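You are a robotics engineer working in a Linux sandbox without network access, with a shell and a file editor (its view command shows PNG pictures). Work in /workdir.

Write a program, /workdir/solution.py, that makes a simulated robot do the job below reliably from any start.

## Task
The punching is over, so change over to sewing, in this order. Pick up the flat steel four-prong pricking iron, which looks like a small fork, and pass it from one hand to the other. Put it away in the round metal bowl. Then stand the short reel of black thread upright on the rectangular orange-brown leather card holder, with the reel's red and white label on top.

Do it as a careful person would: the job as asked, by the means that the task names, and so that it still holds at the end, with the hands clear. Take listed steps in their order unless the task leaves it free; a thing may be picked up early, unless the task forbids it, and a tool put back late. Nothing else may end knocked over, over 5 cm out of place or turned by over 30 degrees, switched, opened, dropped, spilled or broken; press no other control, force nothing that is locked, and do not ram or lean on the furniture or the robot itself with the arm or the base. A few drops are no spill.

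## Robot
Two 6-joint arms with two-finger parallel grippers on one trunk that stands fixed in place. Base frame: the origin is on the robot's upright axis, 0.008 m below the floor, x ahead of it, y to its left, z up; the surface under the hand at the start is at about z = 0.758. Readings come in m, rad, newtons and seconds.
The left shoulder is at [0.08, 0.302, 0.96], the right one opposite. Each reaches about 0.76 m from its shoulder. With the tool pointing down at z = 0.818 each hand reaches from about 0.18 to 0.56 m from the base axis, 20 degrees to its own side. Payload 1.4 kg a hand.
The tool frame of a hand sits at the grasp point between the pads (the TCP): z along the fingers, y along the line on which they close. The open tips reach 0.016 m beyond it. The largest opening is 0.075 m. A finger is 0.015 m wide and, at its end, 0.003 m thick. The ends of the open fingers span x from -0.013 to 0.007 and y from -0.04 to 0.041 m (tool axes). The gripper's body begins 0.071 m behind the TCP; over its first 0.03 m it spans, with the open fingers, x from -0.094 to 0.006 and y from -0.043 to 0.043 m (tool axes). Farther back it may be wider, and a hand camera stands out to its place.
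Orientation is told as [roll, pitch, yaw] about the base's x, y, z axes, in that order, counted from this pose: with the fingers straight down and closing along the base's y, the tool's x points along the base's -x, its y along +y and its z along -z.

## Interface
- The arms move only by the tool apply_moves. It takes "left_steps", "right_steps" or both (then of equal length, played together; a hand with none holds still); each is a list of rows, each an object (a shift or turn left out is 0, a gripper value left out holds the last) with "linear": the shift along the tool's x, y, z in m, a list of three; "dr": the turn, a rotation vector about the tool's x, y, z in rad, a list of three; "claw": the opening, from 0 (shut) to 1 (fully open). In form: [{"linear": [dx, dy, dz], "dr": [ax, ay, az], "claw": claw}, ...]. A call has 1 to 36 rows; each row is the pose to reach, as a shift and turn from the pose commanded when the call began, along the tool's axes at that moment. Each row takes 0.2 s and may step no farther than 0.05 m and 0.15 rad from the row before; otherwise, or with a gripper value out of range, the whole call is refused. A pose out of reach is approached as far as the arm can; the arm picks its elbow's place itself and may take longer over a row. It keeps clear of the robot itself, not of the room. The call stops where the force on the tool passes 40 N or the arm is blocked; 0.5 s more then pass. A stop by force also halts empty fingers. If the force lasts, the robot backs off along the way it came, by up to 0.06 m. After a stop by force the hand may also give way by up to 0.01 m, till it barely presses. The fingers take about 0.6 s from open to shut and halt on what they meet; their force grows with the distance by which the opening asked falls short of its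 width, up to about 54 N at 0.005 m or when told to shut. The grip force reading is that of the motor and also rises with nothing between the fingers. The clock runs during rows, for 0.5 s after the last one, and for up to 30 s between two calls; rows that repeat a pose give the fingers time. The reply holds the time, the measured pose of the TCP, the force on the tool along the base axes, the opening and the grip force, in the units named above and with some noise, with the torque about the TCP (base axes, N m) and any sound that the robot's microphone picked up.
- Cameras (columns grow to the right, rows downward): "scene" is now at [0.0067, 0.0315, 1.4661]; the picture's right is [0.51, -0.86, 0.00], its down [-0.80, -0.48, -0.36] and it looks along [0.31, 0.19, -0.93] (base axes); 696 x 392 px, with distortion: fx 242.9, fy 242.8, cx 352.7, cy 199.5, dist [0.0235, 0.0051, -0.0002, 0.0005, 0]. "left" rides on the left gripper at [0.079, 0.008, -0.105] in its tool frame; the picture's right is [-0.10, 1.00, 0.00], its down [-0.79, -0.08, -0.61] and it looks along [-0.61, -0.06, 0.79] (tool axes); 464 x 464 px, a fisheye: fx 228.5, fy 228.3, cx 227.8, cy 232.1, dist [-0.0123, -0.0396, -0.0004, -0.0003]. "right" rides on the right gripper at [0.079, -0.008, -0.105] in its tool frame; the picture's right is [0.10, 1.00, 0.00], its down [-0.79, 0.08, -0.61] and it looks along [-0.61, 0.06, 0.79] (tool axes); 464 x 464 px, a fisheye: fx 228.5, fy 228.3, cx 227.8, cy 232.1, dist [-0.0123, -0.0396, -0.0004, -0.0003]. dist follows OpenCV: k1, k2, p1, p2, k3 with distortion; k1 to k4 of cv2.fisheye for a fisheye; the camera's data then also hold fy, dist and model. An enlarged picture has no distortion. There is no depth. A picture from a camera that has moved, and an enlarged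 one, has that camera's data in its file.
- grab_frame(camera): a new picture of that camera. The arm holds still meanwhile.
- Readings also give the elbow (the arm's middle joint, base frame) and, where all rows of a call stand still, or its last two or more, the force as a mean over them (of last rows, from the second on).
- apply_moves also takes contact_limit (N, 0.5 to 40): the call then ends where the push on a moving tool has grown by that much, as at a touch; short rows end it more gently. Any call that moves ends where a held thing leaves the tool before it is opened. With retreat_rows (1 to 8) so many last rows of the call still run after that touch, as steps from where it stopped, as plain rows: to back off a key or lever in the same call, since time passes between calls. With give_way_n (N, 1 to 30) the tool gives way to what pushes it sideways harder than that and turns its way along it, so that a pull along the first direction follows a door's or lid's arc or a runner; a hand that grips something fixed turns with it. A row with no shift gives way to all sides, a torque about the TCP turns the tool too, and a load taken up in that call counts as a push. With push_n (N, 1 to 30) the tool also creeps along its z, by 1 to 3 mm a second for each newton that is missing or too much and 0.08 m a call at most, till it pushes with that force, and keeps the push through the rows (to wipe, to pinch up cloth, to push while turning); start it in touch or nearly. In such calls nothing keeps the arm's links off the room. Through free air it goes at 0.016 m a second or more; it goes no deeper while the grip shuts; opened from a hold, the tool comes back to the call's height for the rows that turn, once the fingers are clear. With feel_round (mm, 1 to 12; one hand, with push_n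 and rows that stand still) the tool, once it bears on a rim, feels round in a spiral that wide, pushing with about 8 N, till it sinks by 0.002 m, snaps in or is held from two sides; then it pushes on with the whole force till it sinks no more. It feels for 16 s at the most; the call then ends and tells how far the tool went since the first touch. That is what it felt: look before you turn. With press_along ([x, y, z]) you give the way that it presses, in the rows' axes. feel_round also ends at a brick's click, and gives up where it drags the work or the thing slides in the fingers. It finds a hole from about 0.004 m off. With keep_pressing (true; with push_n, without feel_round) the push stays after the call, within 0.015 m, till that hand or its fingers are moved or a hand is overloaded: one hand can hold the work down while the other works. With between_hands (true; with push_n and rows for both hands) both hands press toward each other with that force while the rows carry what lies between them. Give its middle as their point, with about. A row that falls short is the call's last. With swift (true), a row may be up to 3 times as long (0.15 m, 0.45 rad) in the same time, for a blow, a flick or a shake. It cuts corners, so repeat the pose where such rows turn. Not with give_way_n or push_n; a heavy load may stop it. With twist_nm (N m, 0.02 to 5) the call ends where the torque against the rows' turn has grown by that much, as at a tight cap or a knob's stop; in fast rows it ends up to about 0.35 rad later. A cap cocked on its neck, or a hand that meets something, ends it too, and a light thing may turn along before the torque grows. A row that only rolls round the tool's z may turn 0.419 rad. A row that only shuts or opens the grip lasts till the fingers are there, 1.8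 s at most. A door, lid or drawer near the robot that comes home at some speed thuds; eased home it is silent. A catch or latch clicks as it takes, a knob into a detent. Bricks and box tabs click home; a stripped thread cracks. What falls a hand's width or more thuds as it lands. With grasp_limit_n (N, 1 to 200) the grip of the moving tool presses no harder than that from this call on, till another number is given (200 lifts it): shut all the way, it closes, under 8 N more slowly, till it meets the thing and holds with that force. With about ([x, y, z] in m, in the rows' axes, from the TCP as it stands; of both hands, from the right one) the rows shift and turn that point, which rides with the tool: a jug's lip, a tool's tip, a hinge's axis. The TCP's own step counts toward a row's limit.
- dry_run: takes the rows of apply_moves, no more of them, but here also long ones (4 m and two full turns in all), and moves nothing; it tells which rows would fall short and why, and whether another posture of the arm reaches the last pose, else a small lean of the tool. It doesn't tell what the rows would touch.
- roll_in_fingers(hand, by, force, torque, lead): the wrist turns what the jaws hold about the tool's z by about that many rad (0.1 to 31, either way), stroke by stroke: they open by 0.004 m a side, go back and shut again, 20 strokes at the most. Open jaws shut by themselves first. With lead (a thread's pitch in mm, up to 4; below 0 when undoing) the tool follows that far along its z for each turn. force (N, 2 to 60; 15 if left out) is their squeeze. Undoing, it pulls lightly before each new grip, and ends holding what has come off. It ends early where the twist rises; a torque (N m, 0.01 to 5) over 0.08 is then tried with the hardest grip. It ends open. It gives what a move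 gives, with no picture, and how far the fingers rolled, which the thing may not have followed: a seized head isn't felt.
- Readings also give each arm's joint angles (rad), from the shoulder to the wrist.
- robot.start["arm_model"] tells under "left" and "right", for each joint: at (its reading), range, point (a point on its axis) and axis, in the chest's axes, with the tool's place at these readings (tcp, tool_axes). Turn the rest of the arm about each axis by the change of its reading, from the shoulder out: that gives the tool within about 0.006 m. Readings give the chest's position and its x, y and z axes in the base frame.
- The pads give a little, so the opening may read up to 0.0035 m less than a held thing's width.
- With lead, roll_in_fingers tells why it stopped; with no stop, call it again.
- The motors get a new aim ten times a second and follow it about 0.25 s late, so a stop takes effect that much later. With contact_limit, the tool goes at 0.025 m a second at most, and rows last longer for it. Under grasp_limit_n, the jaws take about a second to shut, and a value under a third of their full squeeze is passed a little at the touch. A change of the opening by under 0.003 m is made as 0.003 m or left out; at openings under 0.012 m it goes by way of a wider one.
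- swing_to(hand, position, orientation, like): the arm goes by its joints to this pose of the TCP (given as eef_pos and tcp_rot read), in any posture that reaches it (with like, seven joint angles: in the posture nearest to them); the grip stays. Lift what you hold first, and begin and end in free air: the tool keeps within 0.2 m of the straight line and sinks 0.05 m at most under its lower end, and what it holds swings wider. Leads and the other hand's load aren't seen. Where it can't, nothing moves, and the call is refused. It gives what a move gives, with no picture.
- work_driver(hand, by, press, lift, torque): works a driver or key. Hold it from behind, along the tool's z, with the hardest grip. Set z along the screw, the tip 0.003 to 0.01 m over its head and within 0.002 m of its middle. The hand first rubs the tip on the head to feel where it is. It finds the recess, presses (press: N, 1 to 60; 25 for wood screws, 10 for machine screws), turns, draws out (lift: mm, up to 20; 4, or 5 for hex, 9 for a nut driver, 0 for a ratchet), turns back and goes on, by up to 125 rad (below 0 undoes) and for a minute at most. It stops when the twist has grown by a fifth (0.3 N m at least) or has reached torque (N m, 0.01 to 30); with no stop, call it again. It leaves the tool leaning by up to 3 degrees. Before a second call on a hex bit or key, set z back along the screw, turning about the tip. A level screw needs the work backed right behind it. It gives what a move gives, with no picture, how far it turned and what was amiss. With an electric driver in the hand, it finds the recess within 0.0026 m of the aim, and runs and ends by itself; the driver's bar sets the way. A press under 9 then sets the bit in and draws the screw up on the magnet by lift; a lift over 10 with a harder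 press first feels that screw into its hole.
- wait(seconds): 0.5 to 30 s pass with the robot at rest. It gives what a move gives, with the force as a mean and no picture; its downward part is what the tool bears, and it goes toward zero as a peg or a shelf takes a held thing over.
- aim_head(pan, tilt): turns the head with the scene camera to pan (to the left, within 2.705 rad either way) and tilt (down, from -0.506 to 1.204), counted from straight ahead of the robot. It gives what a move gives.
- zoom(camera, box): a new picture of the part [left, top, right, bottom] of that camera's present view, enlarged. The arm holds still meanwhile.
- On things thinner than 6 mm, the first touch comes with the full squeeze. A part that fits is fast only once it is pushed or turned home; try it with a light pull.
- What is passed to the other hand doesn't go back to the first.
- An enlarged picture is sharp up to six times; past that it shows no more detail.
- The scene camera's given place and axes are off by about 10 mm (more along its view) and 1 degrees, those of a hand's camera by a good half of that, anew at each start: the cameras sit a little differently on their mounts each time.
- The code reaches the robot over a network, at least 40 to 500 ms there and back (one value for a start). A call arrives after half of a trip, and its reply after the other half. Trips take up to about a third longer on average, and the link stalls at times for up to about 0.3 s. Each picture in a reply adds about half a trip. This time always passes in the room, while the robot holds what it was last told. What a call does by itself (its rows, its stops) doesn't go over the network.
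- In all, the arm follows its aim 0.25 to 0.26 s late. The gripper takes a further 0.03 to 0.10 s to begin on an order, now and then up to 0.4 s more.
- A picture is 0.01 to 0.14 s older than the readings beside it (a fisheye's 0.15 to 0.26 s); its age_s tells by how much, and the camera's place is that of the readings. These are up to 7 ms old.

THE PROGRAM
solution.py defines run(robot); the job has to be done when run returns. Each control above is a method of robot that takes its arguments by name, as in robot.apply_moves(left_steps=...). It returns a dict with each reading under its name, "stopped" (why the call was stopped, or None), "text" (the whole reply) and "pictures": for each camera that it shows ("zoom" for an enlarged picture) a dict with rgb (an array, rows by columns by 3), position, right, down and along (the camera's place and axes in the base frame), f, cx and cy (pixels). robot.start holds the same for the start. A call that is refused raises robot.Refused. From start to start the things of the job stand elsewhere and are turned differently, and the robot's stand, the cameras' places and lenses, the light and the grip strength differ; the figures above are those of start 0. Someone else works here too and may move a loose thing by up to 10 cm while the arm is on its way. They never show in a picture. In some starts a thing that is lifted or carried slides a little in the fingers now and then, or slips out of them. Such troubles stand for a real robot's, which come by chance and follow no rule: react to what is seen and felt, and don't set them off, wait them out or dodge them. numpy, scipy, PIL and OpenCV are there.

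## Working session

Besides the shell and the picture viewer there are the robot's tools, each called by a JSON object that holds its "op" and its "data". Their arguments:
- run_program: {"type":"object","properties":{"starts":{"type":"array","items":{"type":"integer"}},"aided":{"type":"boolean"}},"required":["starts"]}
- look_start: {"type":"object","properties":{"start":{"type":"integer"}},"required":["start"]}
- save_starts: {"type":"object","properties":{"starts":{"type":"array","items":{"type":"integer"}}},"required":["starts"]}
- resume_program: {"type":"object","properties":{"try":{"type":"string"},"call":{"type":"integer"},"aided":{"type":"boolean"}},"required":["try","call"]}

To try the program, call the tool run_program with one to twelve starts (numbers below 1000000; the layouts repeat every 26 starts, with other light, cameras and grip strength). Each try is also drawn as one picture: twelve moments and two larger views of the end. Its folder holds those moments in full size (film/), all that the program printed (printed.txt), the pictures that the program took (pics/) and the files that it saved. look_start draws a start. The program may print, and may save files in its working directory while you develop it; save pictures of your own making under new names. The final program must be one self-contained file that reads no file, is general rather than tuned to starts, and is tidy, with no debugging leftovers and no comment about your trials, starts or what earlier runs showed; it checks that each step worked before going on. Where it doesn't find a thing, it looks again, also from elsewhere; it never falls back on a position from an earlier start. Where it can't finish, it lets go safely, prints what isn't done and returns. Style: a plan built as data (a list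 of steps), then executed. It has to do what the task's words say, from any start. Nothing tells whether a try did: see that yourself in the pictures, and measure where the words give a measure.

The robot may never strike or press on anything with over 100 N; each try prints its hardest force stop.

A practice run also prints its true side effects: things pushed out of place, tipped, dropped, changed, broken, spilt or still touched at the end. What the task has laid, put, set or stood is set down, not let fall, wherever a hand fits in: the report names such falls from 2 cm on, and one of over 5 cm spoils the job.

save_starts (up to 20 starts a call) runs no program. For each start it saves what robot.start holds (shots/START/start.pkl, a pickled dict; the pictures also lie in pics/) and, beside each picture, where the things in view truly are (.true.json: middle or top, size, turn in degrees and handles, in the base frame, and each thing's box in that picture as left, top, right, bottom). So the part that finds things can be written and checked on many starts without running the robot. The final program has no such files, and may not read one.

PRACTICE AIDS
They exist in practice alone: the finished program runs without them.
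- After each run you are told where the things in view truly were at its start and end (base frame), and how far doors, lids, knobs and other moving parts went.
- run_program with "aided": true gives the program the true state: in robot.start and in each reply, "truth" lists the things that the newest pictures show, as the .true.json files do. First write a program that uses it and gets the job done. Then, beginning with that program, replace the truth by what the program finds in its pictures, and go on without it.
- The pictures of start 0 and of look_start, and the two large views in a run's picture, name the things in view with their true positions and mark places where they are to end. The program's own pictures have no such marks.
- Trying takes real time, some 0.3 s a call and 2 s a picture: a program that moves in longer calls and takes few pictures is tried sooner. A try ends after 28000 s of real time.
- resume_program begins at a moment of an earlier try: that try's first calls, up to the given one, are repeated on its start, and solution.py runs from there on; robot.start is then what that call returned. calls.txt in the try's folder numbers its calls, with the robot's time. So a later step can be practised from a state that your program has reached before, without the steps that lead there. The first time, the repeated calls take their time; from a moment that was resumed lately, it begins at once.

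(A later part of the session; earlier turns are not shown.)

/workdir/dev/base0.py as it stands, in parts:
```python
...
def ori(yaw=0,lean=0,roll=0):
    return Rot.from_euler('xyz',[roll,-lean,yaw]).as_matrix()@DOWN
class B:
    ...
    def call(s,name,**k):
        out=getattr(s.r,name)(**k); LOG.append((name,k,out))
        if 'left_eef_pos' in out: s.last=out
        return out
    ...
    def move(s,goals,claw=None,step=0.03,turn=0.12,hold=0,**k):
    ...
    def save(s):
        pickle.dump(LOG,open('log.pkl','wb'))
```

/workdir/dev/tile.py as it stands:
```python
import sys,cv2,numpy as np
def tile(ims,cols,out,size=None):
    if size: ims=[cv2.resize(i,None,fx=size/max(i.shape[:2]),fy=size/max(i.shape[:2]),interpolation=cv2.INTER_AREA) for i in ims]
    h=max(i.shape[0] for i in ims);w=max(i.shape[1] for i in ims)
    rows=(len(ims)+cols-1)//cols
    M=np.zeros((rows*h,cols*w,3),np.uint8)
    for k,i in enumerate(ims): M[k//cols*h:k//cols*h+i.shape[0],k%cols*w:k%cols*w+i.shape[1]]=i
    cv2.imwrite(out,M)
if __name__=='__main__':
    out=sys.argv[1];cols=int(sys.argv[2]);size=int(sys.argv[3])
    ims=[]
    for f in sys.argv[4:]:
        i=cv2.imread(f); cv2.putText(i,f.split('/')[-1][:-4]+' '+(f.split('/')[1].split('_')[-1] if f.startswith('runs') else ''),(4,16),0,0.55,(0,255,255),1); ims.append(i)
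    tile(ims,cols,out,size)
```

View /workdir/dev/v.png

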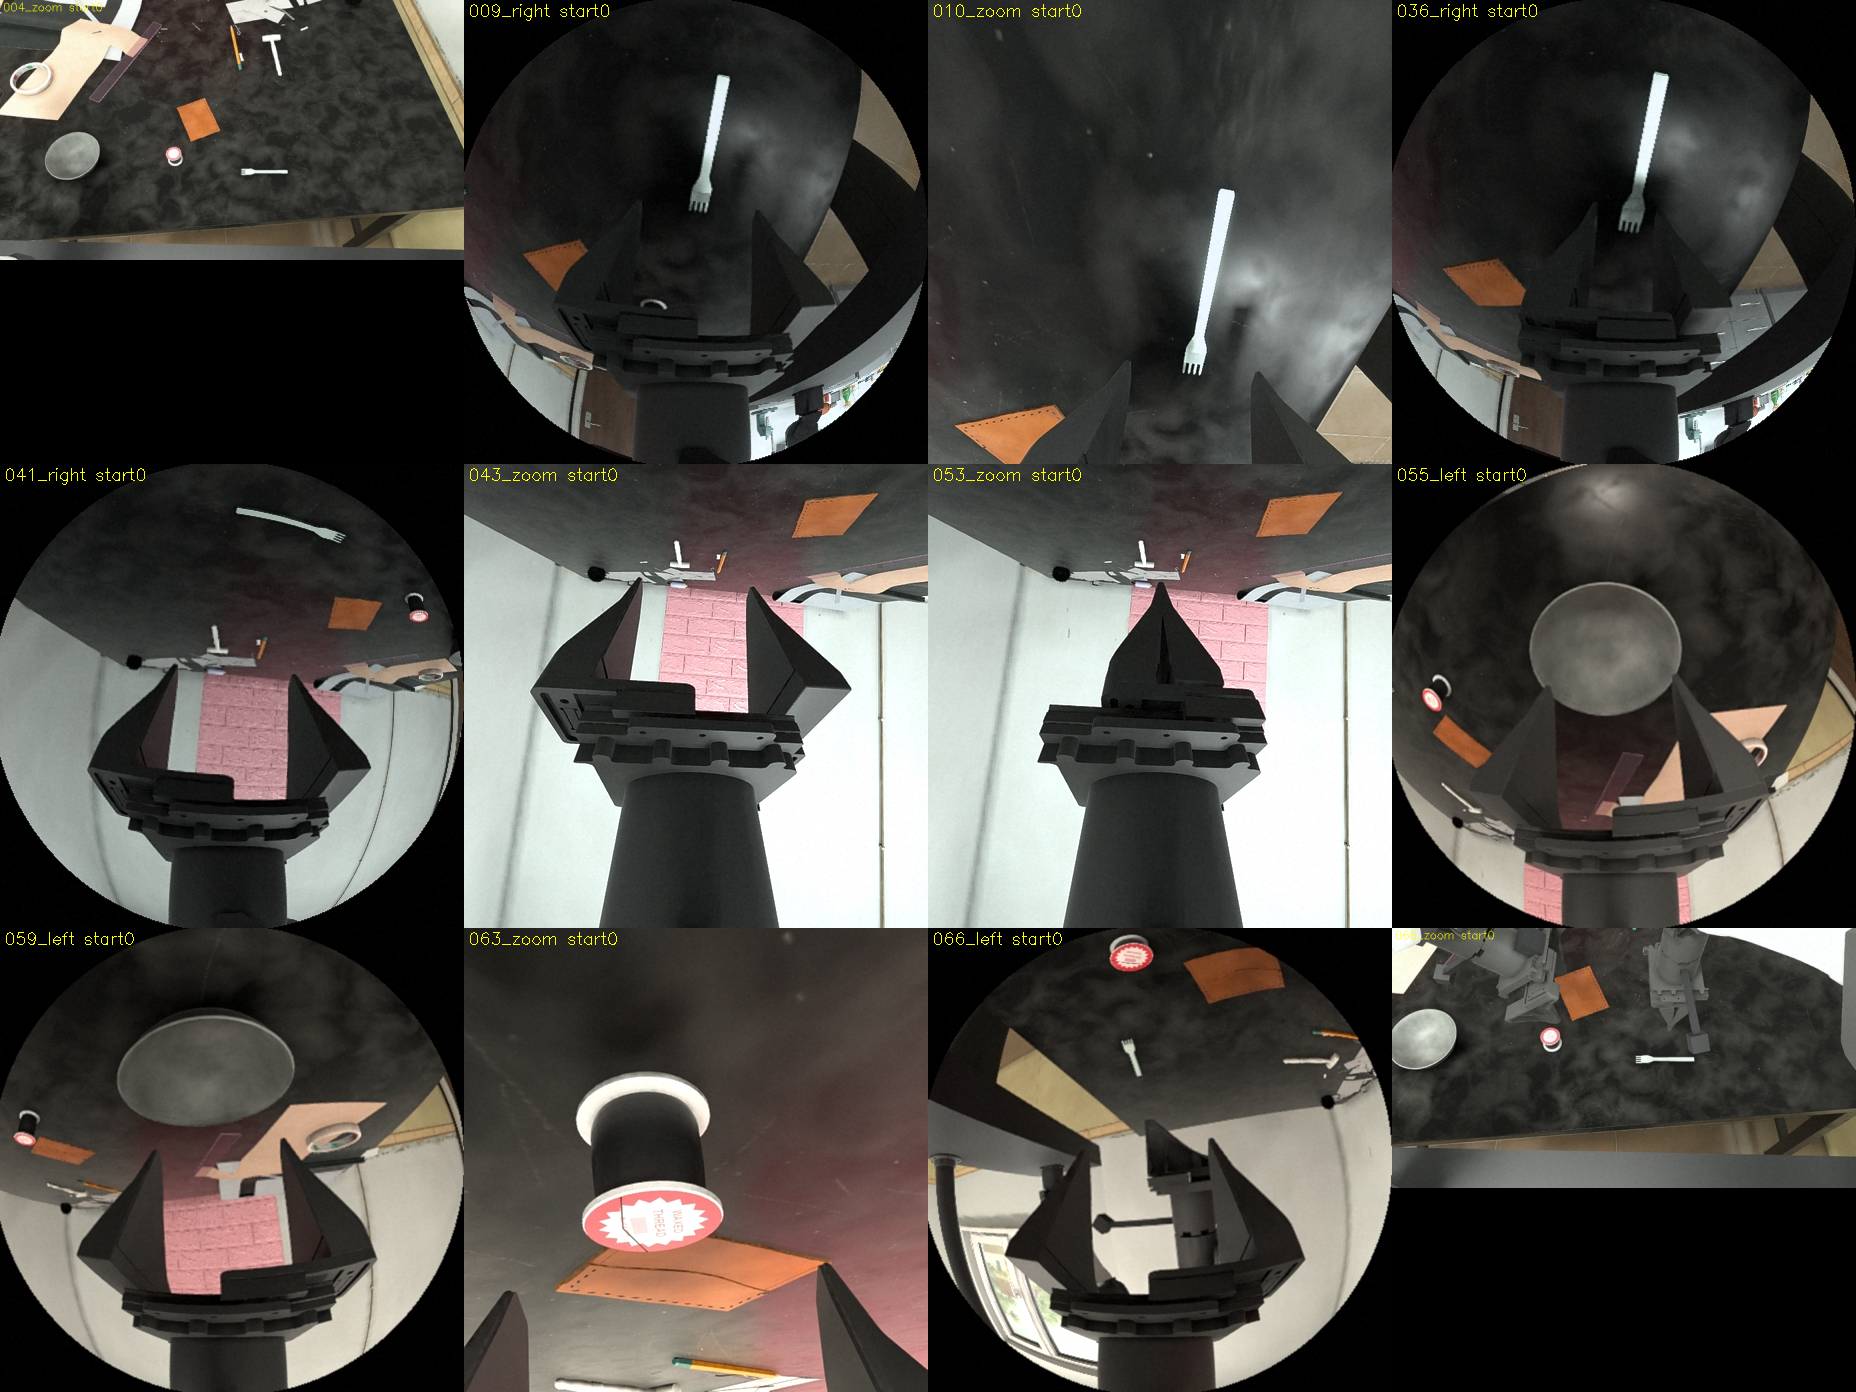

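```bash
cd /workdir; cat > dev/e2.py <<'E'
def run(robot):
    b=B(robot)
    try:
        b.move({'left':([0.27,0.42,0.98],ori()),'right':([0.27,-0.42,0.98],ori())})
        b.call('aim_head',pan=0.0,tilt=1.05)
        b.call('grab_frame',camera='scene')
        b.call('zoom',camera='scene',box=[190,110,510,290])
        b.move({'left':([0.42,0.33,1.0],ori(0,1.15)),'right':([0.42,-0.33,1.0],ori(0,1.15))})
        for c in [1,0.3]:
            b.move({'right':b.cmd['right'],'left':b.cmd['left']},claw=c,hold=4)
            for h in ('left','right'):
                b.call('grab_frame',camera=h)
                b.call('zoom',camera=h,box=[110,130,350,370])
        b.move({'left':([0.36,0.03,0.95],ori(-1.57,0.9)),'right':([0.36,-0.07,0.93],ori())},claw=1)
        b.call('zoom',camera='left',box=[130,80,330,280])
    finally:
        b.save()
E
cat dev/base0.py dev/e2.py | sed 's/^            print(len(LOG).*$//' > solution.py
```

```text
(no output)
```

{"op": "run_program", "data": {"starts": [1,2,3,4], "aided": true}}

```text
start 1: the program ran to its end; ended at 20 s after 17 calls; force stops 0; side effects: none; picture: runs/004_start1/film.png
truly, at the start (base frame, m): four-prong pricking iron middle [0.319, -0.18, 0.749], turned 154.0 degrees; metal bowl top [0.443, 0.134, 0.748], turned -4.0 degrees; thread reel middle [0.357, -0.011, 0.761], turned -175.0 degrees; leather card holder middle [0.591, -0.065, 0.748], turned -100.0 degrees; metal bowl middle [0.443, 0.134, 0.767], turned -4.0 degrees
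truly, at the end (base frame, m): four-prong pricking iron middle [0.319, -0.18, 0.749], turned 154.0 degrees; metal bowl top [0.443, 0.134, 0.748], turned -4.0 degrees; thread reel middle [0.357, -0.011, 0.761], turned -175.0 degrees; leather card holder middle [0.591, -0.065, 0.748], turned -100.0 degrees; metal bowl middle [0.443, 0.134, 0.767], turned -4.0 degrees; pencil middle [0.753, -0.044, 0.75], turned -169.0 degrees; mallet middle [0.723, -0.157, 0.753], turned -170.0 degrees; clear ruler middle [0.693, 0.25, 0.748], turned 158.0 degrees

start 2: the program ran to its end; ended at 18 s after 17 calls; force stops 0; side effects: none; picture: runs/004_start2/film.png
truly, at the start (base frame, m): four-prong pricking iron middle [0.382, -0.155, 0.758], turned -108.0 degrees; metal bowl top [0.416, 0.24, 0.757], turned 148.0 degrees; thread reel middle [0.344, 0.072, 0.77], turned 34.0 degrees; leather card holder middle [0.431, -0.03, 0.757], turned 153.0 degrees; metal bowl middle [0.416, 0.24, 0.776], turned 148.0 degrees
truly, at the end (base frame, m): four-prong pricking iron middle [0.382, -0.155, 0.758], turned -108.0 degrees; metal bowl top [0.416, 0.24, 0.757], turned 148.0 degrees; thread reel middle [0.344, 0.072, 0.77], turned 34.0 degrees; leather card holder middle [0.431, -0.03, 0.757], turned 153.0 degrees; metal bowl middle [0.416, 0.24, 0.776], turned 148.0 degrees; mallet middle [0.73, -0.138, 0.762], turned -175.0 degrees; pencil middle [0.77, -0.028, 0.759], turned -174.0 degrees

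start 3: the program ran to its end; ended at 23 s after 17 calls; force stops 0; side effects: none; picture: runs/004_start3/film.png
truly, at the start (base frame, m): four-prong pricking iron middle [0.38, -0.289, 0.75], turned -154.0 degrees; metal bowl top [0.369, 0.18, 0.749], turned -39.0 degrees; thread reel middle [0.299, -0.093, 0.762], turned -61.0 degrees; leather card holder middle [0.618, -0.049, 0.749], turned 17.0 degrees; metal bowl middle [0.369, 0.18, 0.768], turned -39.0 degrees
truly, at the end (base frame, m): four-prong pricking iron middle [0.38, -0.289, 0.75], turned -154.0 degrees; metal bowl top [0.369, 0.18, 0.749], turned -39.0 degrees; thread reel middle [0.299, -0.093, 0.762], turned -61.0 degrees; leather card holder middle [0.618, -0.049, 0.749], turned 17.0 degrees; metal bowl middle [0.369, 0.18, 0.768], turned -39.0 degrees; pencil middle [0.726, -0.129, 0.751], turned -177.0 degrees; clear ruler middle [0.709, 0.172, 0.749], turned 149.0 degrees; mallet middle [0.68, -0.236, 0.754], turned -179.0 degrees

start 4: the program ran to its end; ended at 19 s after 17 calls; force stops 0; side effects: none; picture: runs/004_start4/film.png
truly, at the start (base frame, m): four-prong pricking iron middle [0.442, -0.168, 0.745], turned 77.0 degrees; metal bowl top [0.404, 0.186, 0.744], turned -97.0 degrees; thread reel middle [0.292, 0.127, 0.758], turned 66.0 degrees; leather card holder middle [0.511, 0.025, 0.744], turned 142.0 degrees; metal bowl middle [0.404, 0.186, 0.763], turned -97.0 degrees
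truly, at the end (base frame, m): four-prong pricking iron middle [0.442, -0.168, 0.745], turned 77.0 degrees; metal bowl top [0.404, 0.186, 0.744], turned -97.0 degrees; thread reel middle [0.292, 0.127, 0.758], turned 66.0 degrees; leather card holder middle [0.511, 0.025, 0.744], turned 142.0 degrees; metal bowl middle [0.404, 0.186, 0.763], turned -97.0 degrees; mallet middle [0.687, -0.129, 0.749], turned -176.0 degrees; pencil middle [0.728, -0.02, 0.746], turned -174.0 degrees
```

```bash
cd /workdir; cat > dev/x.py <<'E'
import pickle,cv2,numpy as np,sys
sys.path.insert(0,'dev')
from tile import tile
ims=[]
for s in (1,3):
    L=pickle.load(open(f'runs/004_start{s}/log.pkl','rb'))
    for i in (8,10,17):
        p=list(L[i][2]['pictures'].values())[0]
        print(i,L[i][0],L[i][1],p['f'],p['cx'],p['cy'])
        ims.append(cv2.resize(p['rgb'][:,:,::-1],None,fx=1.3,fy=1.3,interpolation=cv2.INTER_CUBIC))
tile(ims,3,'dev/v.png')
for s in range(6):
    d=pickle.load(open(f'shots/{s}/start.pkl','rb'))
    for c,p in d['pictures'].items(): print(s,c,p['f'],p['fy'],p['cx'],p['cy'],p['dist'],p['rgb'].shape)
E
python3 dev/x.py
```

```text
8 zoom {'camera': 'left', 'box': [110, 130, 350, 370]} 328.4 226.0 187.8
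10 zoom {'camera': 'right', 'box': [110, 130, 350, 370]} 328.4 226.0 187.8
17 zoom {'camera': 'left', 'box': [130, 80, 330, 280]} 395.5 225.5 363.8
8 zoom {'camera': 'left', 'box': [110, 130, 350, 370]} 328.4 226.0 187.8
10 zoom {'camera': 'right', 'box': [110, 130, 350, 370]} 328.4 226.0 187.8
17 zoom {'camera': 'left', 'box': [130, 80, 330, 280]} 395.5 225.5 363.8
0 scene 242.9 242.8 352.7 199.5 [ 0.0235  0.0051 -0.0002  0.0005  0.    ] (392, 696, 3)
0 right 228.5 228.3 227.8 232.1 [-0.0123 -0.0396 -0.0004 -0.0003] (464, 464, 3)
0 left 228.5 228.3 227.8 232.1 [-0.0123 -0.0396 -0.0004 -0.0003] (464, 464, 3)
1 scene 282.6 282.5 352.7 199.5 [ 0.0235  0.0051 -0.0002  0.0005  0.    ] (392, 696, 3)
1 right 228.5 228.3 227.8 232.1 [-0.0123 -0.0396 -0.0004 -0.0003] (464, 464, 3)
1 left 228.5 228.3 227.8 232.1 [-0.0123 -0.0396 -0.0004 -0.0003] (464, 464, 3)
2 scene 281.9 281.8 352.7 199.5 [ 0.0235  0.0051 -0.0002  0.0005  0.    ] (392, 696, 3)
2 right 228.5 228.3 227.8 232.1 [-0.0123 -0.0396 -0.0004 -0.0003] (464, 464, 3)
2 left 228.5 228.3 227.8 232.1 [-0.0123 -0.0396 -0.0004 -0.0003] (464, 464, 3)
3 scene 241.9 241.8 352.7 199.5 [ 0.0235  0.0051 -0.0002  0.0005  0.    ] (392, 696, 3)
3 right 228.5 228.3 227.8 232.1 [-0.0123 -0.0396 -0.0004 -0.0003] (464, 464, 3)
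3 left 228.5 228.3 227.8 232.1 [-0.0123 -0.0396 -0.0004 -0.0003] (464, 464, 3)
4 scene 311.5 311.4 352.7 199.5 [ 0.0235  0.0051 -0.0002  0.0005  0.    ] (392, 696, 3)
4 right 228.5 228.3 227.8 232.1 [-0.0123 -0.0396 -0.0004 -0.0003] (464, 464, 3)
4 left 228.5 228.3 227.8 232.1 [-0.0123 -0.0396 -0.0004 -0.0003] (464, 464, 3)
5 scene 293.0 292.9 352.7 199.5 [ 0.0235  0.0051 -0.0002  0.0005  0.    ] (392, 696, 3)
5 right 228.5 228.3 227.8 232.1 [-0.0123 -0.0396 -0.0004 -0.0003] (464, 464, 3)
5 left 228.5 228.3 227.8 232.1 [-0.0123 -0.0396 -0.0004 -0.0003] (464, 464, 3)
```

View /workdir/dev/v.png

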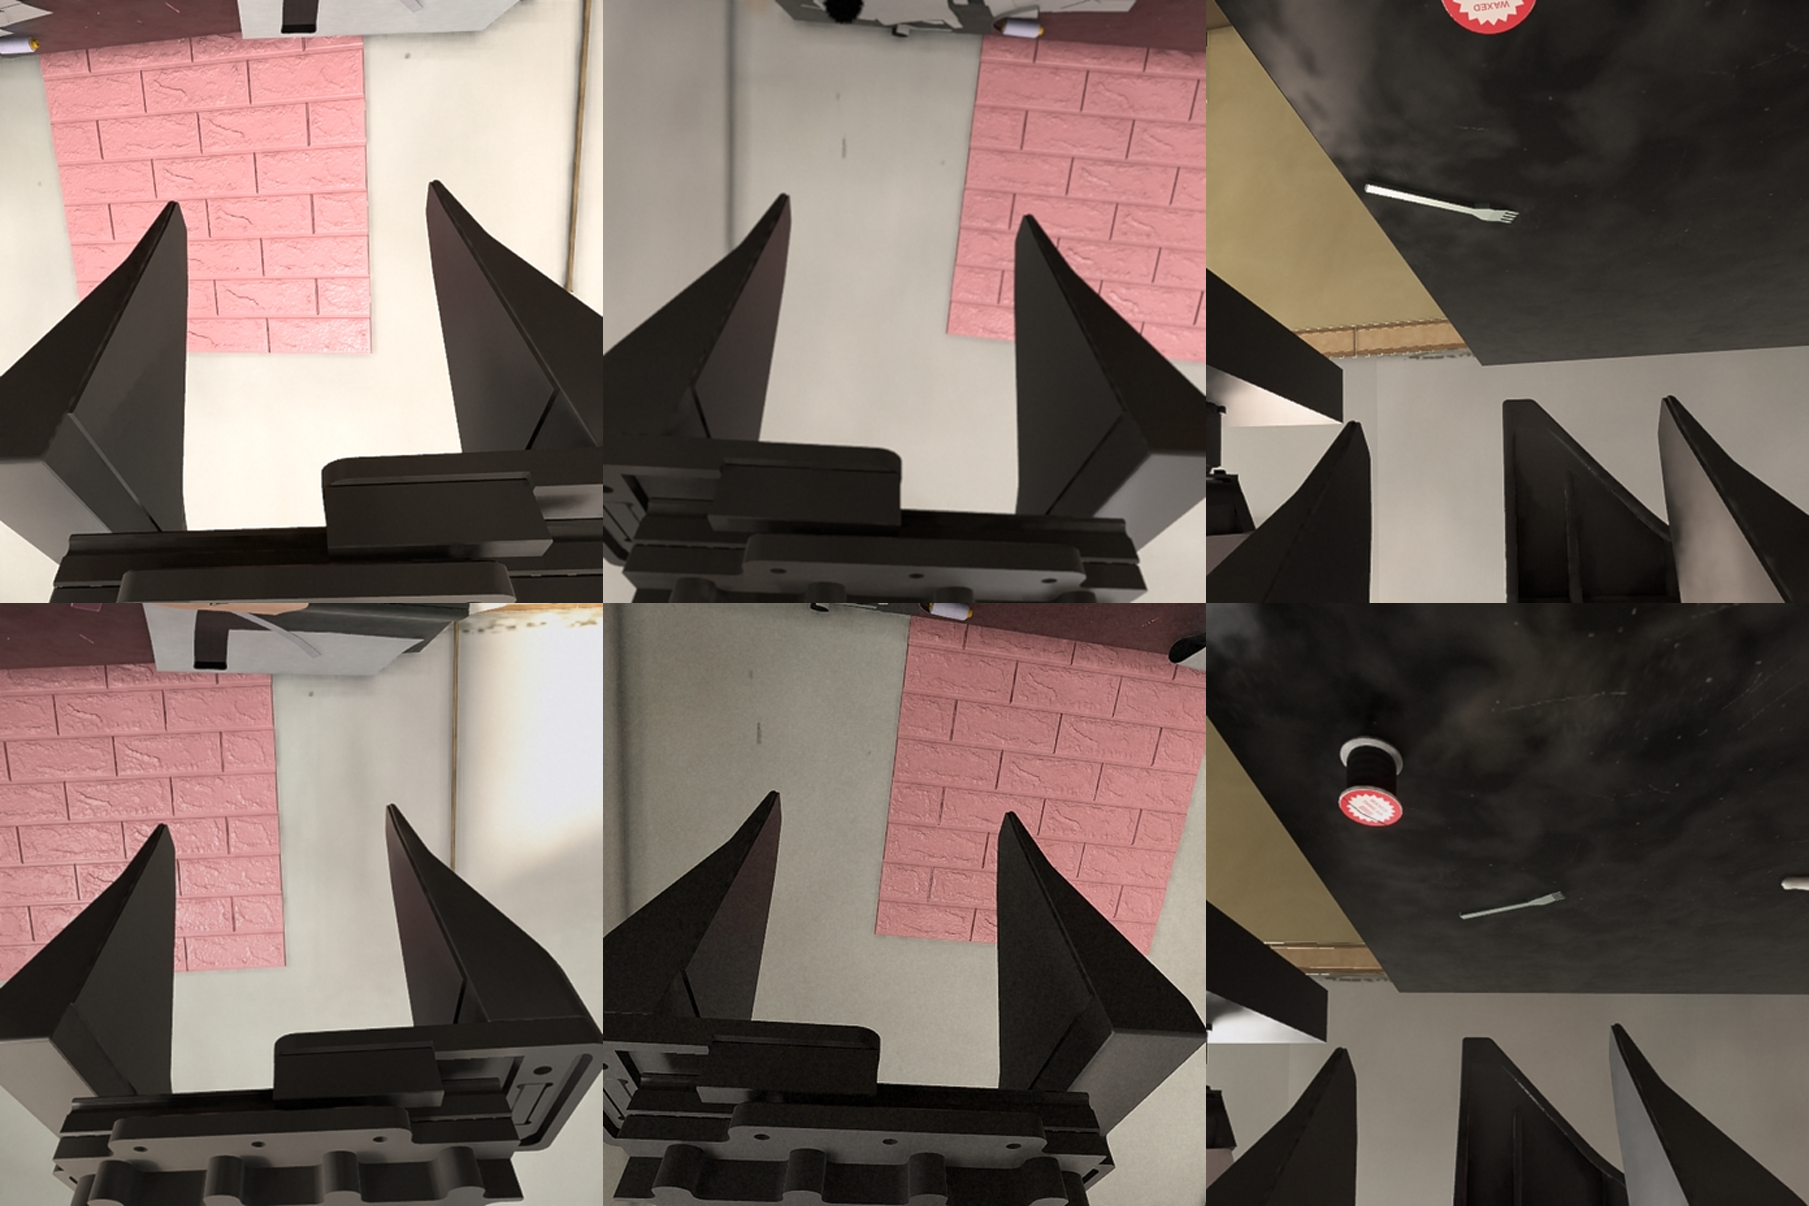

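```bash
cd /workdir; mkdir -p src; cat > dev/geo_try.py <<'E'
import numpy as np, pickle, cv2
from scipy.spatial.transform import Rotation as Rot
from scipy.optimize import least_squares
DOWN=np.diag([-1.,1,-1])
def pose(o,h): return np.array(o[h+'_eef_pos']),Rot.from_euler('xyz',o[h+'_tcp_rot']).as_matrix()@DOWN
class Chain:
    def __init__(s,start,h):
        m=start['arm_model'][h]; k=[i for i,r in enumerate(m['range']) if r[1]>r[0]]; s.k=k
        c=np.array(start['chest position'])
        s.at=np.array(m['at'])[k]; s.pt=np.array(m['point'])[k]+c; s.ax=np.array(m['axis'])[k]; s.tcp=np.array(m['tcp'])+c; s.R=np.array(m['tool_axes']).T
    def fk(s,q):
        p,R=s.tcp,s.R
        for i in range(5,-1,-1):
            T=Rot.from_rotvec(s.ax[i]*(q[i]-s.at[i])).as_matrix(); p=s.pt[i]+T@(p-s.pt[i]); R=T@R
        return p,R
    def ik(s,p,R,q0):
        def f(q):
            a,A=s.fk(q); return np.r_[a-p,0.2*Rot.from_matrix(A@R.T).as_rotvec()]
        return least_squares(f,q0).x
if __name__=='__main__':
    np.set_printoptions(precision=1,suppress=True,linewidth=200)
    for f in ['runs/003_start0/log.pkl','runs/004_start1/log.pkl','runs/004_start2/log.pkl','runs/004_start3/log.pkl']:
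        L=pickle.load(open(f,'rb')); st=L[0][2]; print(f)
        ch={h:Chain(st,h) for h in('left','right')}; cmd={h:pose(st,h) for h in ch}; prev={h:np.array(st[h+'_joint angles'])[ch[h].k] for h in ch}
        for i,(n,k,o) in enumerate(L):
            if n!='apply_moves':continue
            for h in ch:
                if h+'_steps' not in k: continue
                r=k[h+'_steps'][-1]; p,R=cmd[h]; cmd[h]=(p+R@r['linear'],R@Rot.from_rotvec(r['dr']).as_matrix())
                q=np.array(o[h+'_joint angles'])[ch[h].k]
                if o['stopped']: cmd[h]=(pose(o,h)[0],cmd[h][1])
                qc=ch[h].ik(*cmd[h],q)
                if not 15<i<25: print(i,h[0],'moved',(q-prev[h])*1e3,'lag',(qc-q)*1e3,'fk err',(ch[h].fk(q)[0]-pose(o,h)[0])*1e3)
                prev[h]=q
E
python3 dev/geo_try.py
```

```text
runs/003_start0/log.pkl
1 l moved [-378.  -94.   61.   29.    7. -372.] lag [-4.8 -9.4  3.7  7.4 -0.1 -2.7] fk err [ 0.4  0.  -0. ]
1 r moved [-1288.  -422.   452.   -30.     5. -1279.] lag [ 3.5  6.9 -1.5 -4.7 -7.3 -1.4] fk err [0.8 0.  0. ]
5 r moved [1251.  557. -305. -254.  -11. -316.] lag [ 10.5  22.7 -19.9  -0.1   3.7   2.6] fk err [-0.4  0.1 -0.2]
7 r moved [  60.  213.   63. -287.   -1.   49.] lag [  0.5  19.2 -12.    6.5   4.7   3.5] fk err [-0.1  0.6  0.1]
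10 r moved [  0.  10.   1. -10.   0.   0.] lag [ 0.5 18.2 -6.9  1.4  4.7  3.5] fk err [0.1 0.7 0.4]
11 r moved [ -2.   9.   4. -12.   0.   0.] lag [ 2.5 18.4 -5.2 -1.5  4.7  3.5] fk err [0.1 0.1 0.1]
12 r moved [  0.  14.  -2. -11.   0.   0.] lag [ 2.5 13.8  2.1 -5.2  4.7  3.5] fk err [0.2 0.2 0.1]
13 r moved [  2.   8.   2. -10.   0.   0.] lag [ 0.5 11.6  3.1 -4.   4.7  3.5] fk err [-0.3  0.2  0. ]
14 r moved [  0.   4.   3. -11.   1.   0.] lag [ 0.5 13.5  2.9 -1.7  3.7  3.5] fk err [-0.2  0.4 -0.1]
15 r moved [ 0.  3.  6. -8.  0.  2.] lag [ 0.5 16.4 -0.4 -2.4  3.7  1.5] fk err [-0.5  0.3  0.2]
25 r moved [ 0. -2.  0.  0.  0.  2.] lag [ 0.5  5.4 -0.4 10.6  3.7  1.5] fk err [-0.1  0.5  0. ]
26 r moved [-2.  0.  0. 13.  0. -2.] lag [ 2.5 -2.5 -4.   9.2  3.7  3.5] fk err [-0.2  0.4 -0.4]
27 r moved [ 0.  0.  0. 17.  0.  0.] lag [  2.5 -12.2  -8.9   6.8   3.7   3.5] fk err [-0.1  0.2 -0.4]
28 r moved [ 2. -9. -2. 12.  0.  0.] lag [  0.5 -12.6 -12.2   9.5   3.7   3.5] fk err [-0.5  0.5 -0.3]
29 r moved [  0. -17. -12.  30.   0.   0.] lag [  0.5 -13.8 -12.    9.5   3.7   3.5] fk err [-0.4  0.4 -0.3]
30 r moved [  0.  26.  17. -73.   0.   0.] lag [  0.3  11.7 -21.1  23.1   3.7   3.4] fk err [-0.3  0.3 -0.4]
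32 r moved [  -2. -119.  -78.  211.    0.   -2.] lag [  2.5   4.2 -34.6  30.1   3.7   5.5] fk err [-0.  -0.2 -0.1]
33 r moved [ -79. -700.  774. -726.  508. 1316.] lag [  5.7   6.1 -20.8  24.2  11.3   8.9] fk err [0.4 0.2 0.7]
34 r moved [0. 0. 0. 0. 0. 2.] lag [  5.7   6.1 -20.8  24.2  11.3   6.9] fk err [0.6 0.1 0.7]
37 r moved [ 0. -3.  6. -2.  0.  0.] lag [  5.7   9.1 -26.8  26.2  11.3   6.9] fk err [ 0.1 -0.3 -0.4]
40 r moved [4. 0. 0. 0. 2. 0.] lag [  1.7   9.1 -26.8  26.2   9.3   6.9] fk err [-0.4  0.4 -0.5]
43 r moved [-2.  0.  0.  0.  0.  5.] lag [  3.7   9.1 -26.8  26.2   9.3   1.9] fk err [-0.1 -0.  -0.5]
46 l moved [ 277.  434.   84. -509.   -4.  274.] lag [  5.4  -4.8   7.8 -10.3   3.9  10.5] fk err [ 0.2  0.4 -0.3]
49 l moved [ -63. -438.  621. -765. -132.  -21.] lag [ -6.8 -21.   15.6  -3.8 -10.8   0.5] fk err [ 0.1  0.  -0.3]
51 l moved [ 709.  162. -106.  -75.  158.  260.] lag [ 13.4  -4.1 -13.7  12.5  15.9  13.8] fk err [-0.2  0.  -0.1]
53 l moved [  -4.   91.   36. -141.    0.   -2.] lag [17.4 -3.  -2.3 14.1 15.9 15.8] fk err [ 0.3  0.4 -0.3]
55 l moved [ -152.  -126.  -473.   911.  -773. -1197.] lag [-1.9 -0.8 -7.1 11.1 -5.1  0.1] fk err [-0.3 -0.1 -0.2]
55 r moved [-141.  619. -801.  813. -506.   33.] lag [ -4.   32.5 -44.9  32.   -0.3  -4.9] fk err [-0.3  0.2 -0.2]
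runs/004_start1/log.pkl
1 l moved [-1195.  -217.   249.   -26.    16. -1192.] lag [ 1.7 -5.8  6.6 -0.2 -9.2  1.8] fk err [ 0.1 -0.2  0.2]
1 r moved [-969. -220.  253.  -29.   16. -967.] lag [-1.8  4.5 -7.5  4.7 -7.2 -1.7] fk err [ 0.1 -0.1  0.6]
5 l moved [  302.  -432.   677. -1388.  -142.   375.] lag [ 9.4 -8.1  7.9 -3.  12.8 14. ] fk err [ 0.3 -0.1  0.1]
5 r moved [  295.  -428.   656. -1376.  -138.   375.] lag [ 12.8  -2.1  15.1 -10.   10.2  10.8] fk err [ 0.3 -0.1  1.2]
6 l moved [ 1. -2.  0. -1.  4.  7.] lag [ 8.4 -6.1  7.9 -2.   8.8  7. ] fk err [0.2 0.2 0.9]
6 r moved [2. 0. 2. 0. 0. 0.] lag [ 10.8  -2.1  13.1 -10.   10.2  10.8] fk err [0.1 0.3 0.7]
11 l moved [0. 0. 2. 0. 0. 0.] lag [ 8.4 -6.1  5.9 -2.   8.8  7. ] fk err [0.3 0.  0.8]
11 r moved [ 3.  0.  5. -8.  5.  4.] lag [ 7.8 -2.1  8.1 -2.   5.2  6.8] fk err [0.1 0.1 0.5]
runs/004_start2/log.pkl
1 l moved [-1115.   -93.   306.  -202.     2. -1113.] lag [-5.7  8.2 -5.2 -6.5 -7.2 -3.8] fk err [ 0.4 -0.1  0.2]
1 r moved [ 63. -44.  70. -14.  -8.  59.] lag [ 1.3 -9.6  5.8 -6.6 -2.2  3.3] fk err [-0.1  0.1  0. ]
5 l moved [  303.  -425.   661. -1389.  -129.   382.] lag [ 1.1 -1.1 11.9 -7.9  1.4  1.8] fk err [0.5 0.3 0.3]
5 r moved [  314.  -438.   670. -1386.  -121.   389.] lag [ -3.1  -6.2  14.  -10.9  -1.6   1.8] fk err [0.3 0.7 0. ]
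6 l moved [2. 1. 2. 0. 3. 0.] lag [-0.9 -2.1  9.9 -7.9 -1.6  1.8] fk err [ 0.2  0.2 -0.6]
6 r moved [-2.  0.  0.  0.  0.  0.] lag [ -1.1  -6.2  14.  -10.9  -1.6   1.8] fk err [ 0.3 -0.1  0.2]
11 l moved [-2.  0.  5. -2. -2. -2.] lag [ 1.1 -2.1  4.9 -5.9  0.4  3.8] fk err [-0.2  0.2 -0.6]
11 r moved [ 0.  0.  4. -7. -2.  0.] lag [-1.1 -6.2 10.  -3.9  0.4  1.8] fk err [-0.   0.2 -0.6]
runs/004_start3/log.pkl
1 l moved [-1204.  -256.   300.   -37.     0. -1201.] lag [-3.1  4.8 -3.7  4.4 -5.1 -3.2] fk err [0.1 0.  0.1]
1 r moved [267. -24.  21.  10.  -9. 262.] lag [ 0.7 -8.8  4.9  2.4 -3.1  1.6] fk err [-0.  -0.   0.2]
5 l moved [  300.  -436.   668. -1377.  -134.   377.] lag [ 6.4  6.   6.9 -9.2  8.8  7. ] fk err [ 0.4 -0.2  0.1]
5 r moved [  309.  -440.   667. -1368.  -127.   382.] lag [  1.2  -3.   16.5 -20.7   3.6   6.9] fk err [-0.3  0.2 -0.2]
6 l moved [0. 0. 0. 0. 0. 0.] lag [ 6.4  6.   6.9 -9.2  8.8  7. ] fk err [ 0.3 -0.2  0.1]
6 r moved [0. 0. 0. 0. 0. 0.] lag [  1.2  -3.   16.5 -20.7   3.6   6.9] fk err [-0.3  0.1 -0.2]
11 l moved [ 2.  0.  6. -5.  7.  2.] lag [ 4.4  6.   0.9 -4.2  1.8  5. ] fk err [-0.1 -0.3 -0.7]
11 r moved [  0.   0.  12. -12.   0.   3.] lag [ 1.2 -3.   4.5 -8.7  3.6  3.9] fk err [-0.2  0.1 -0.3]
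```

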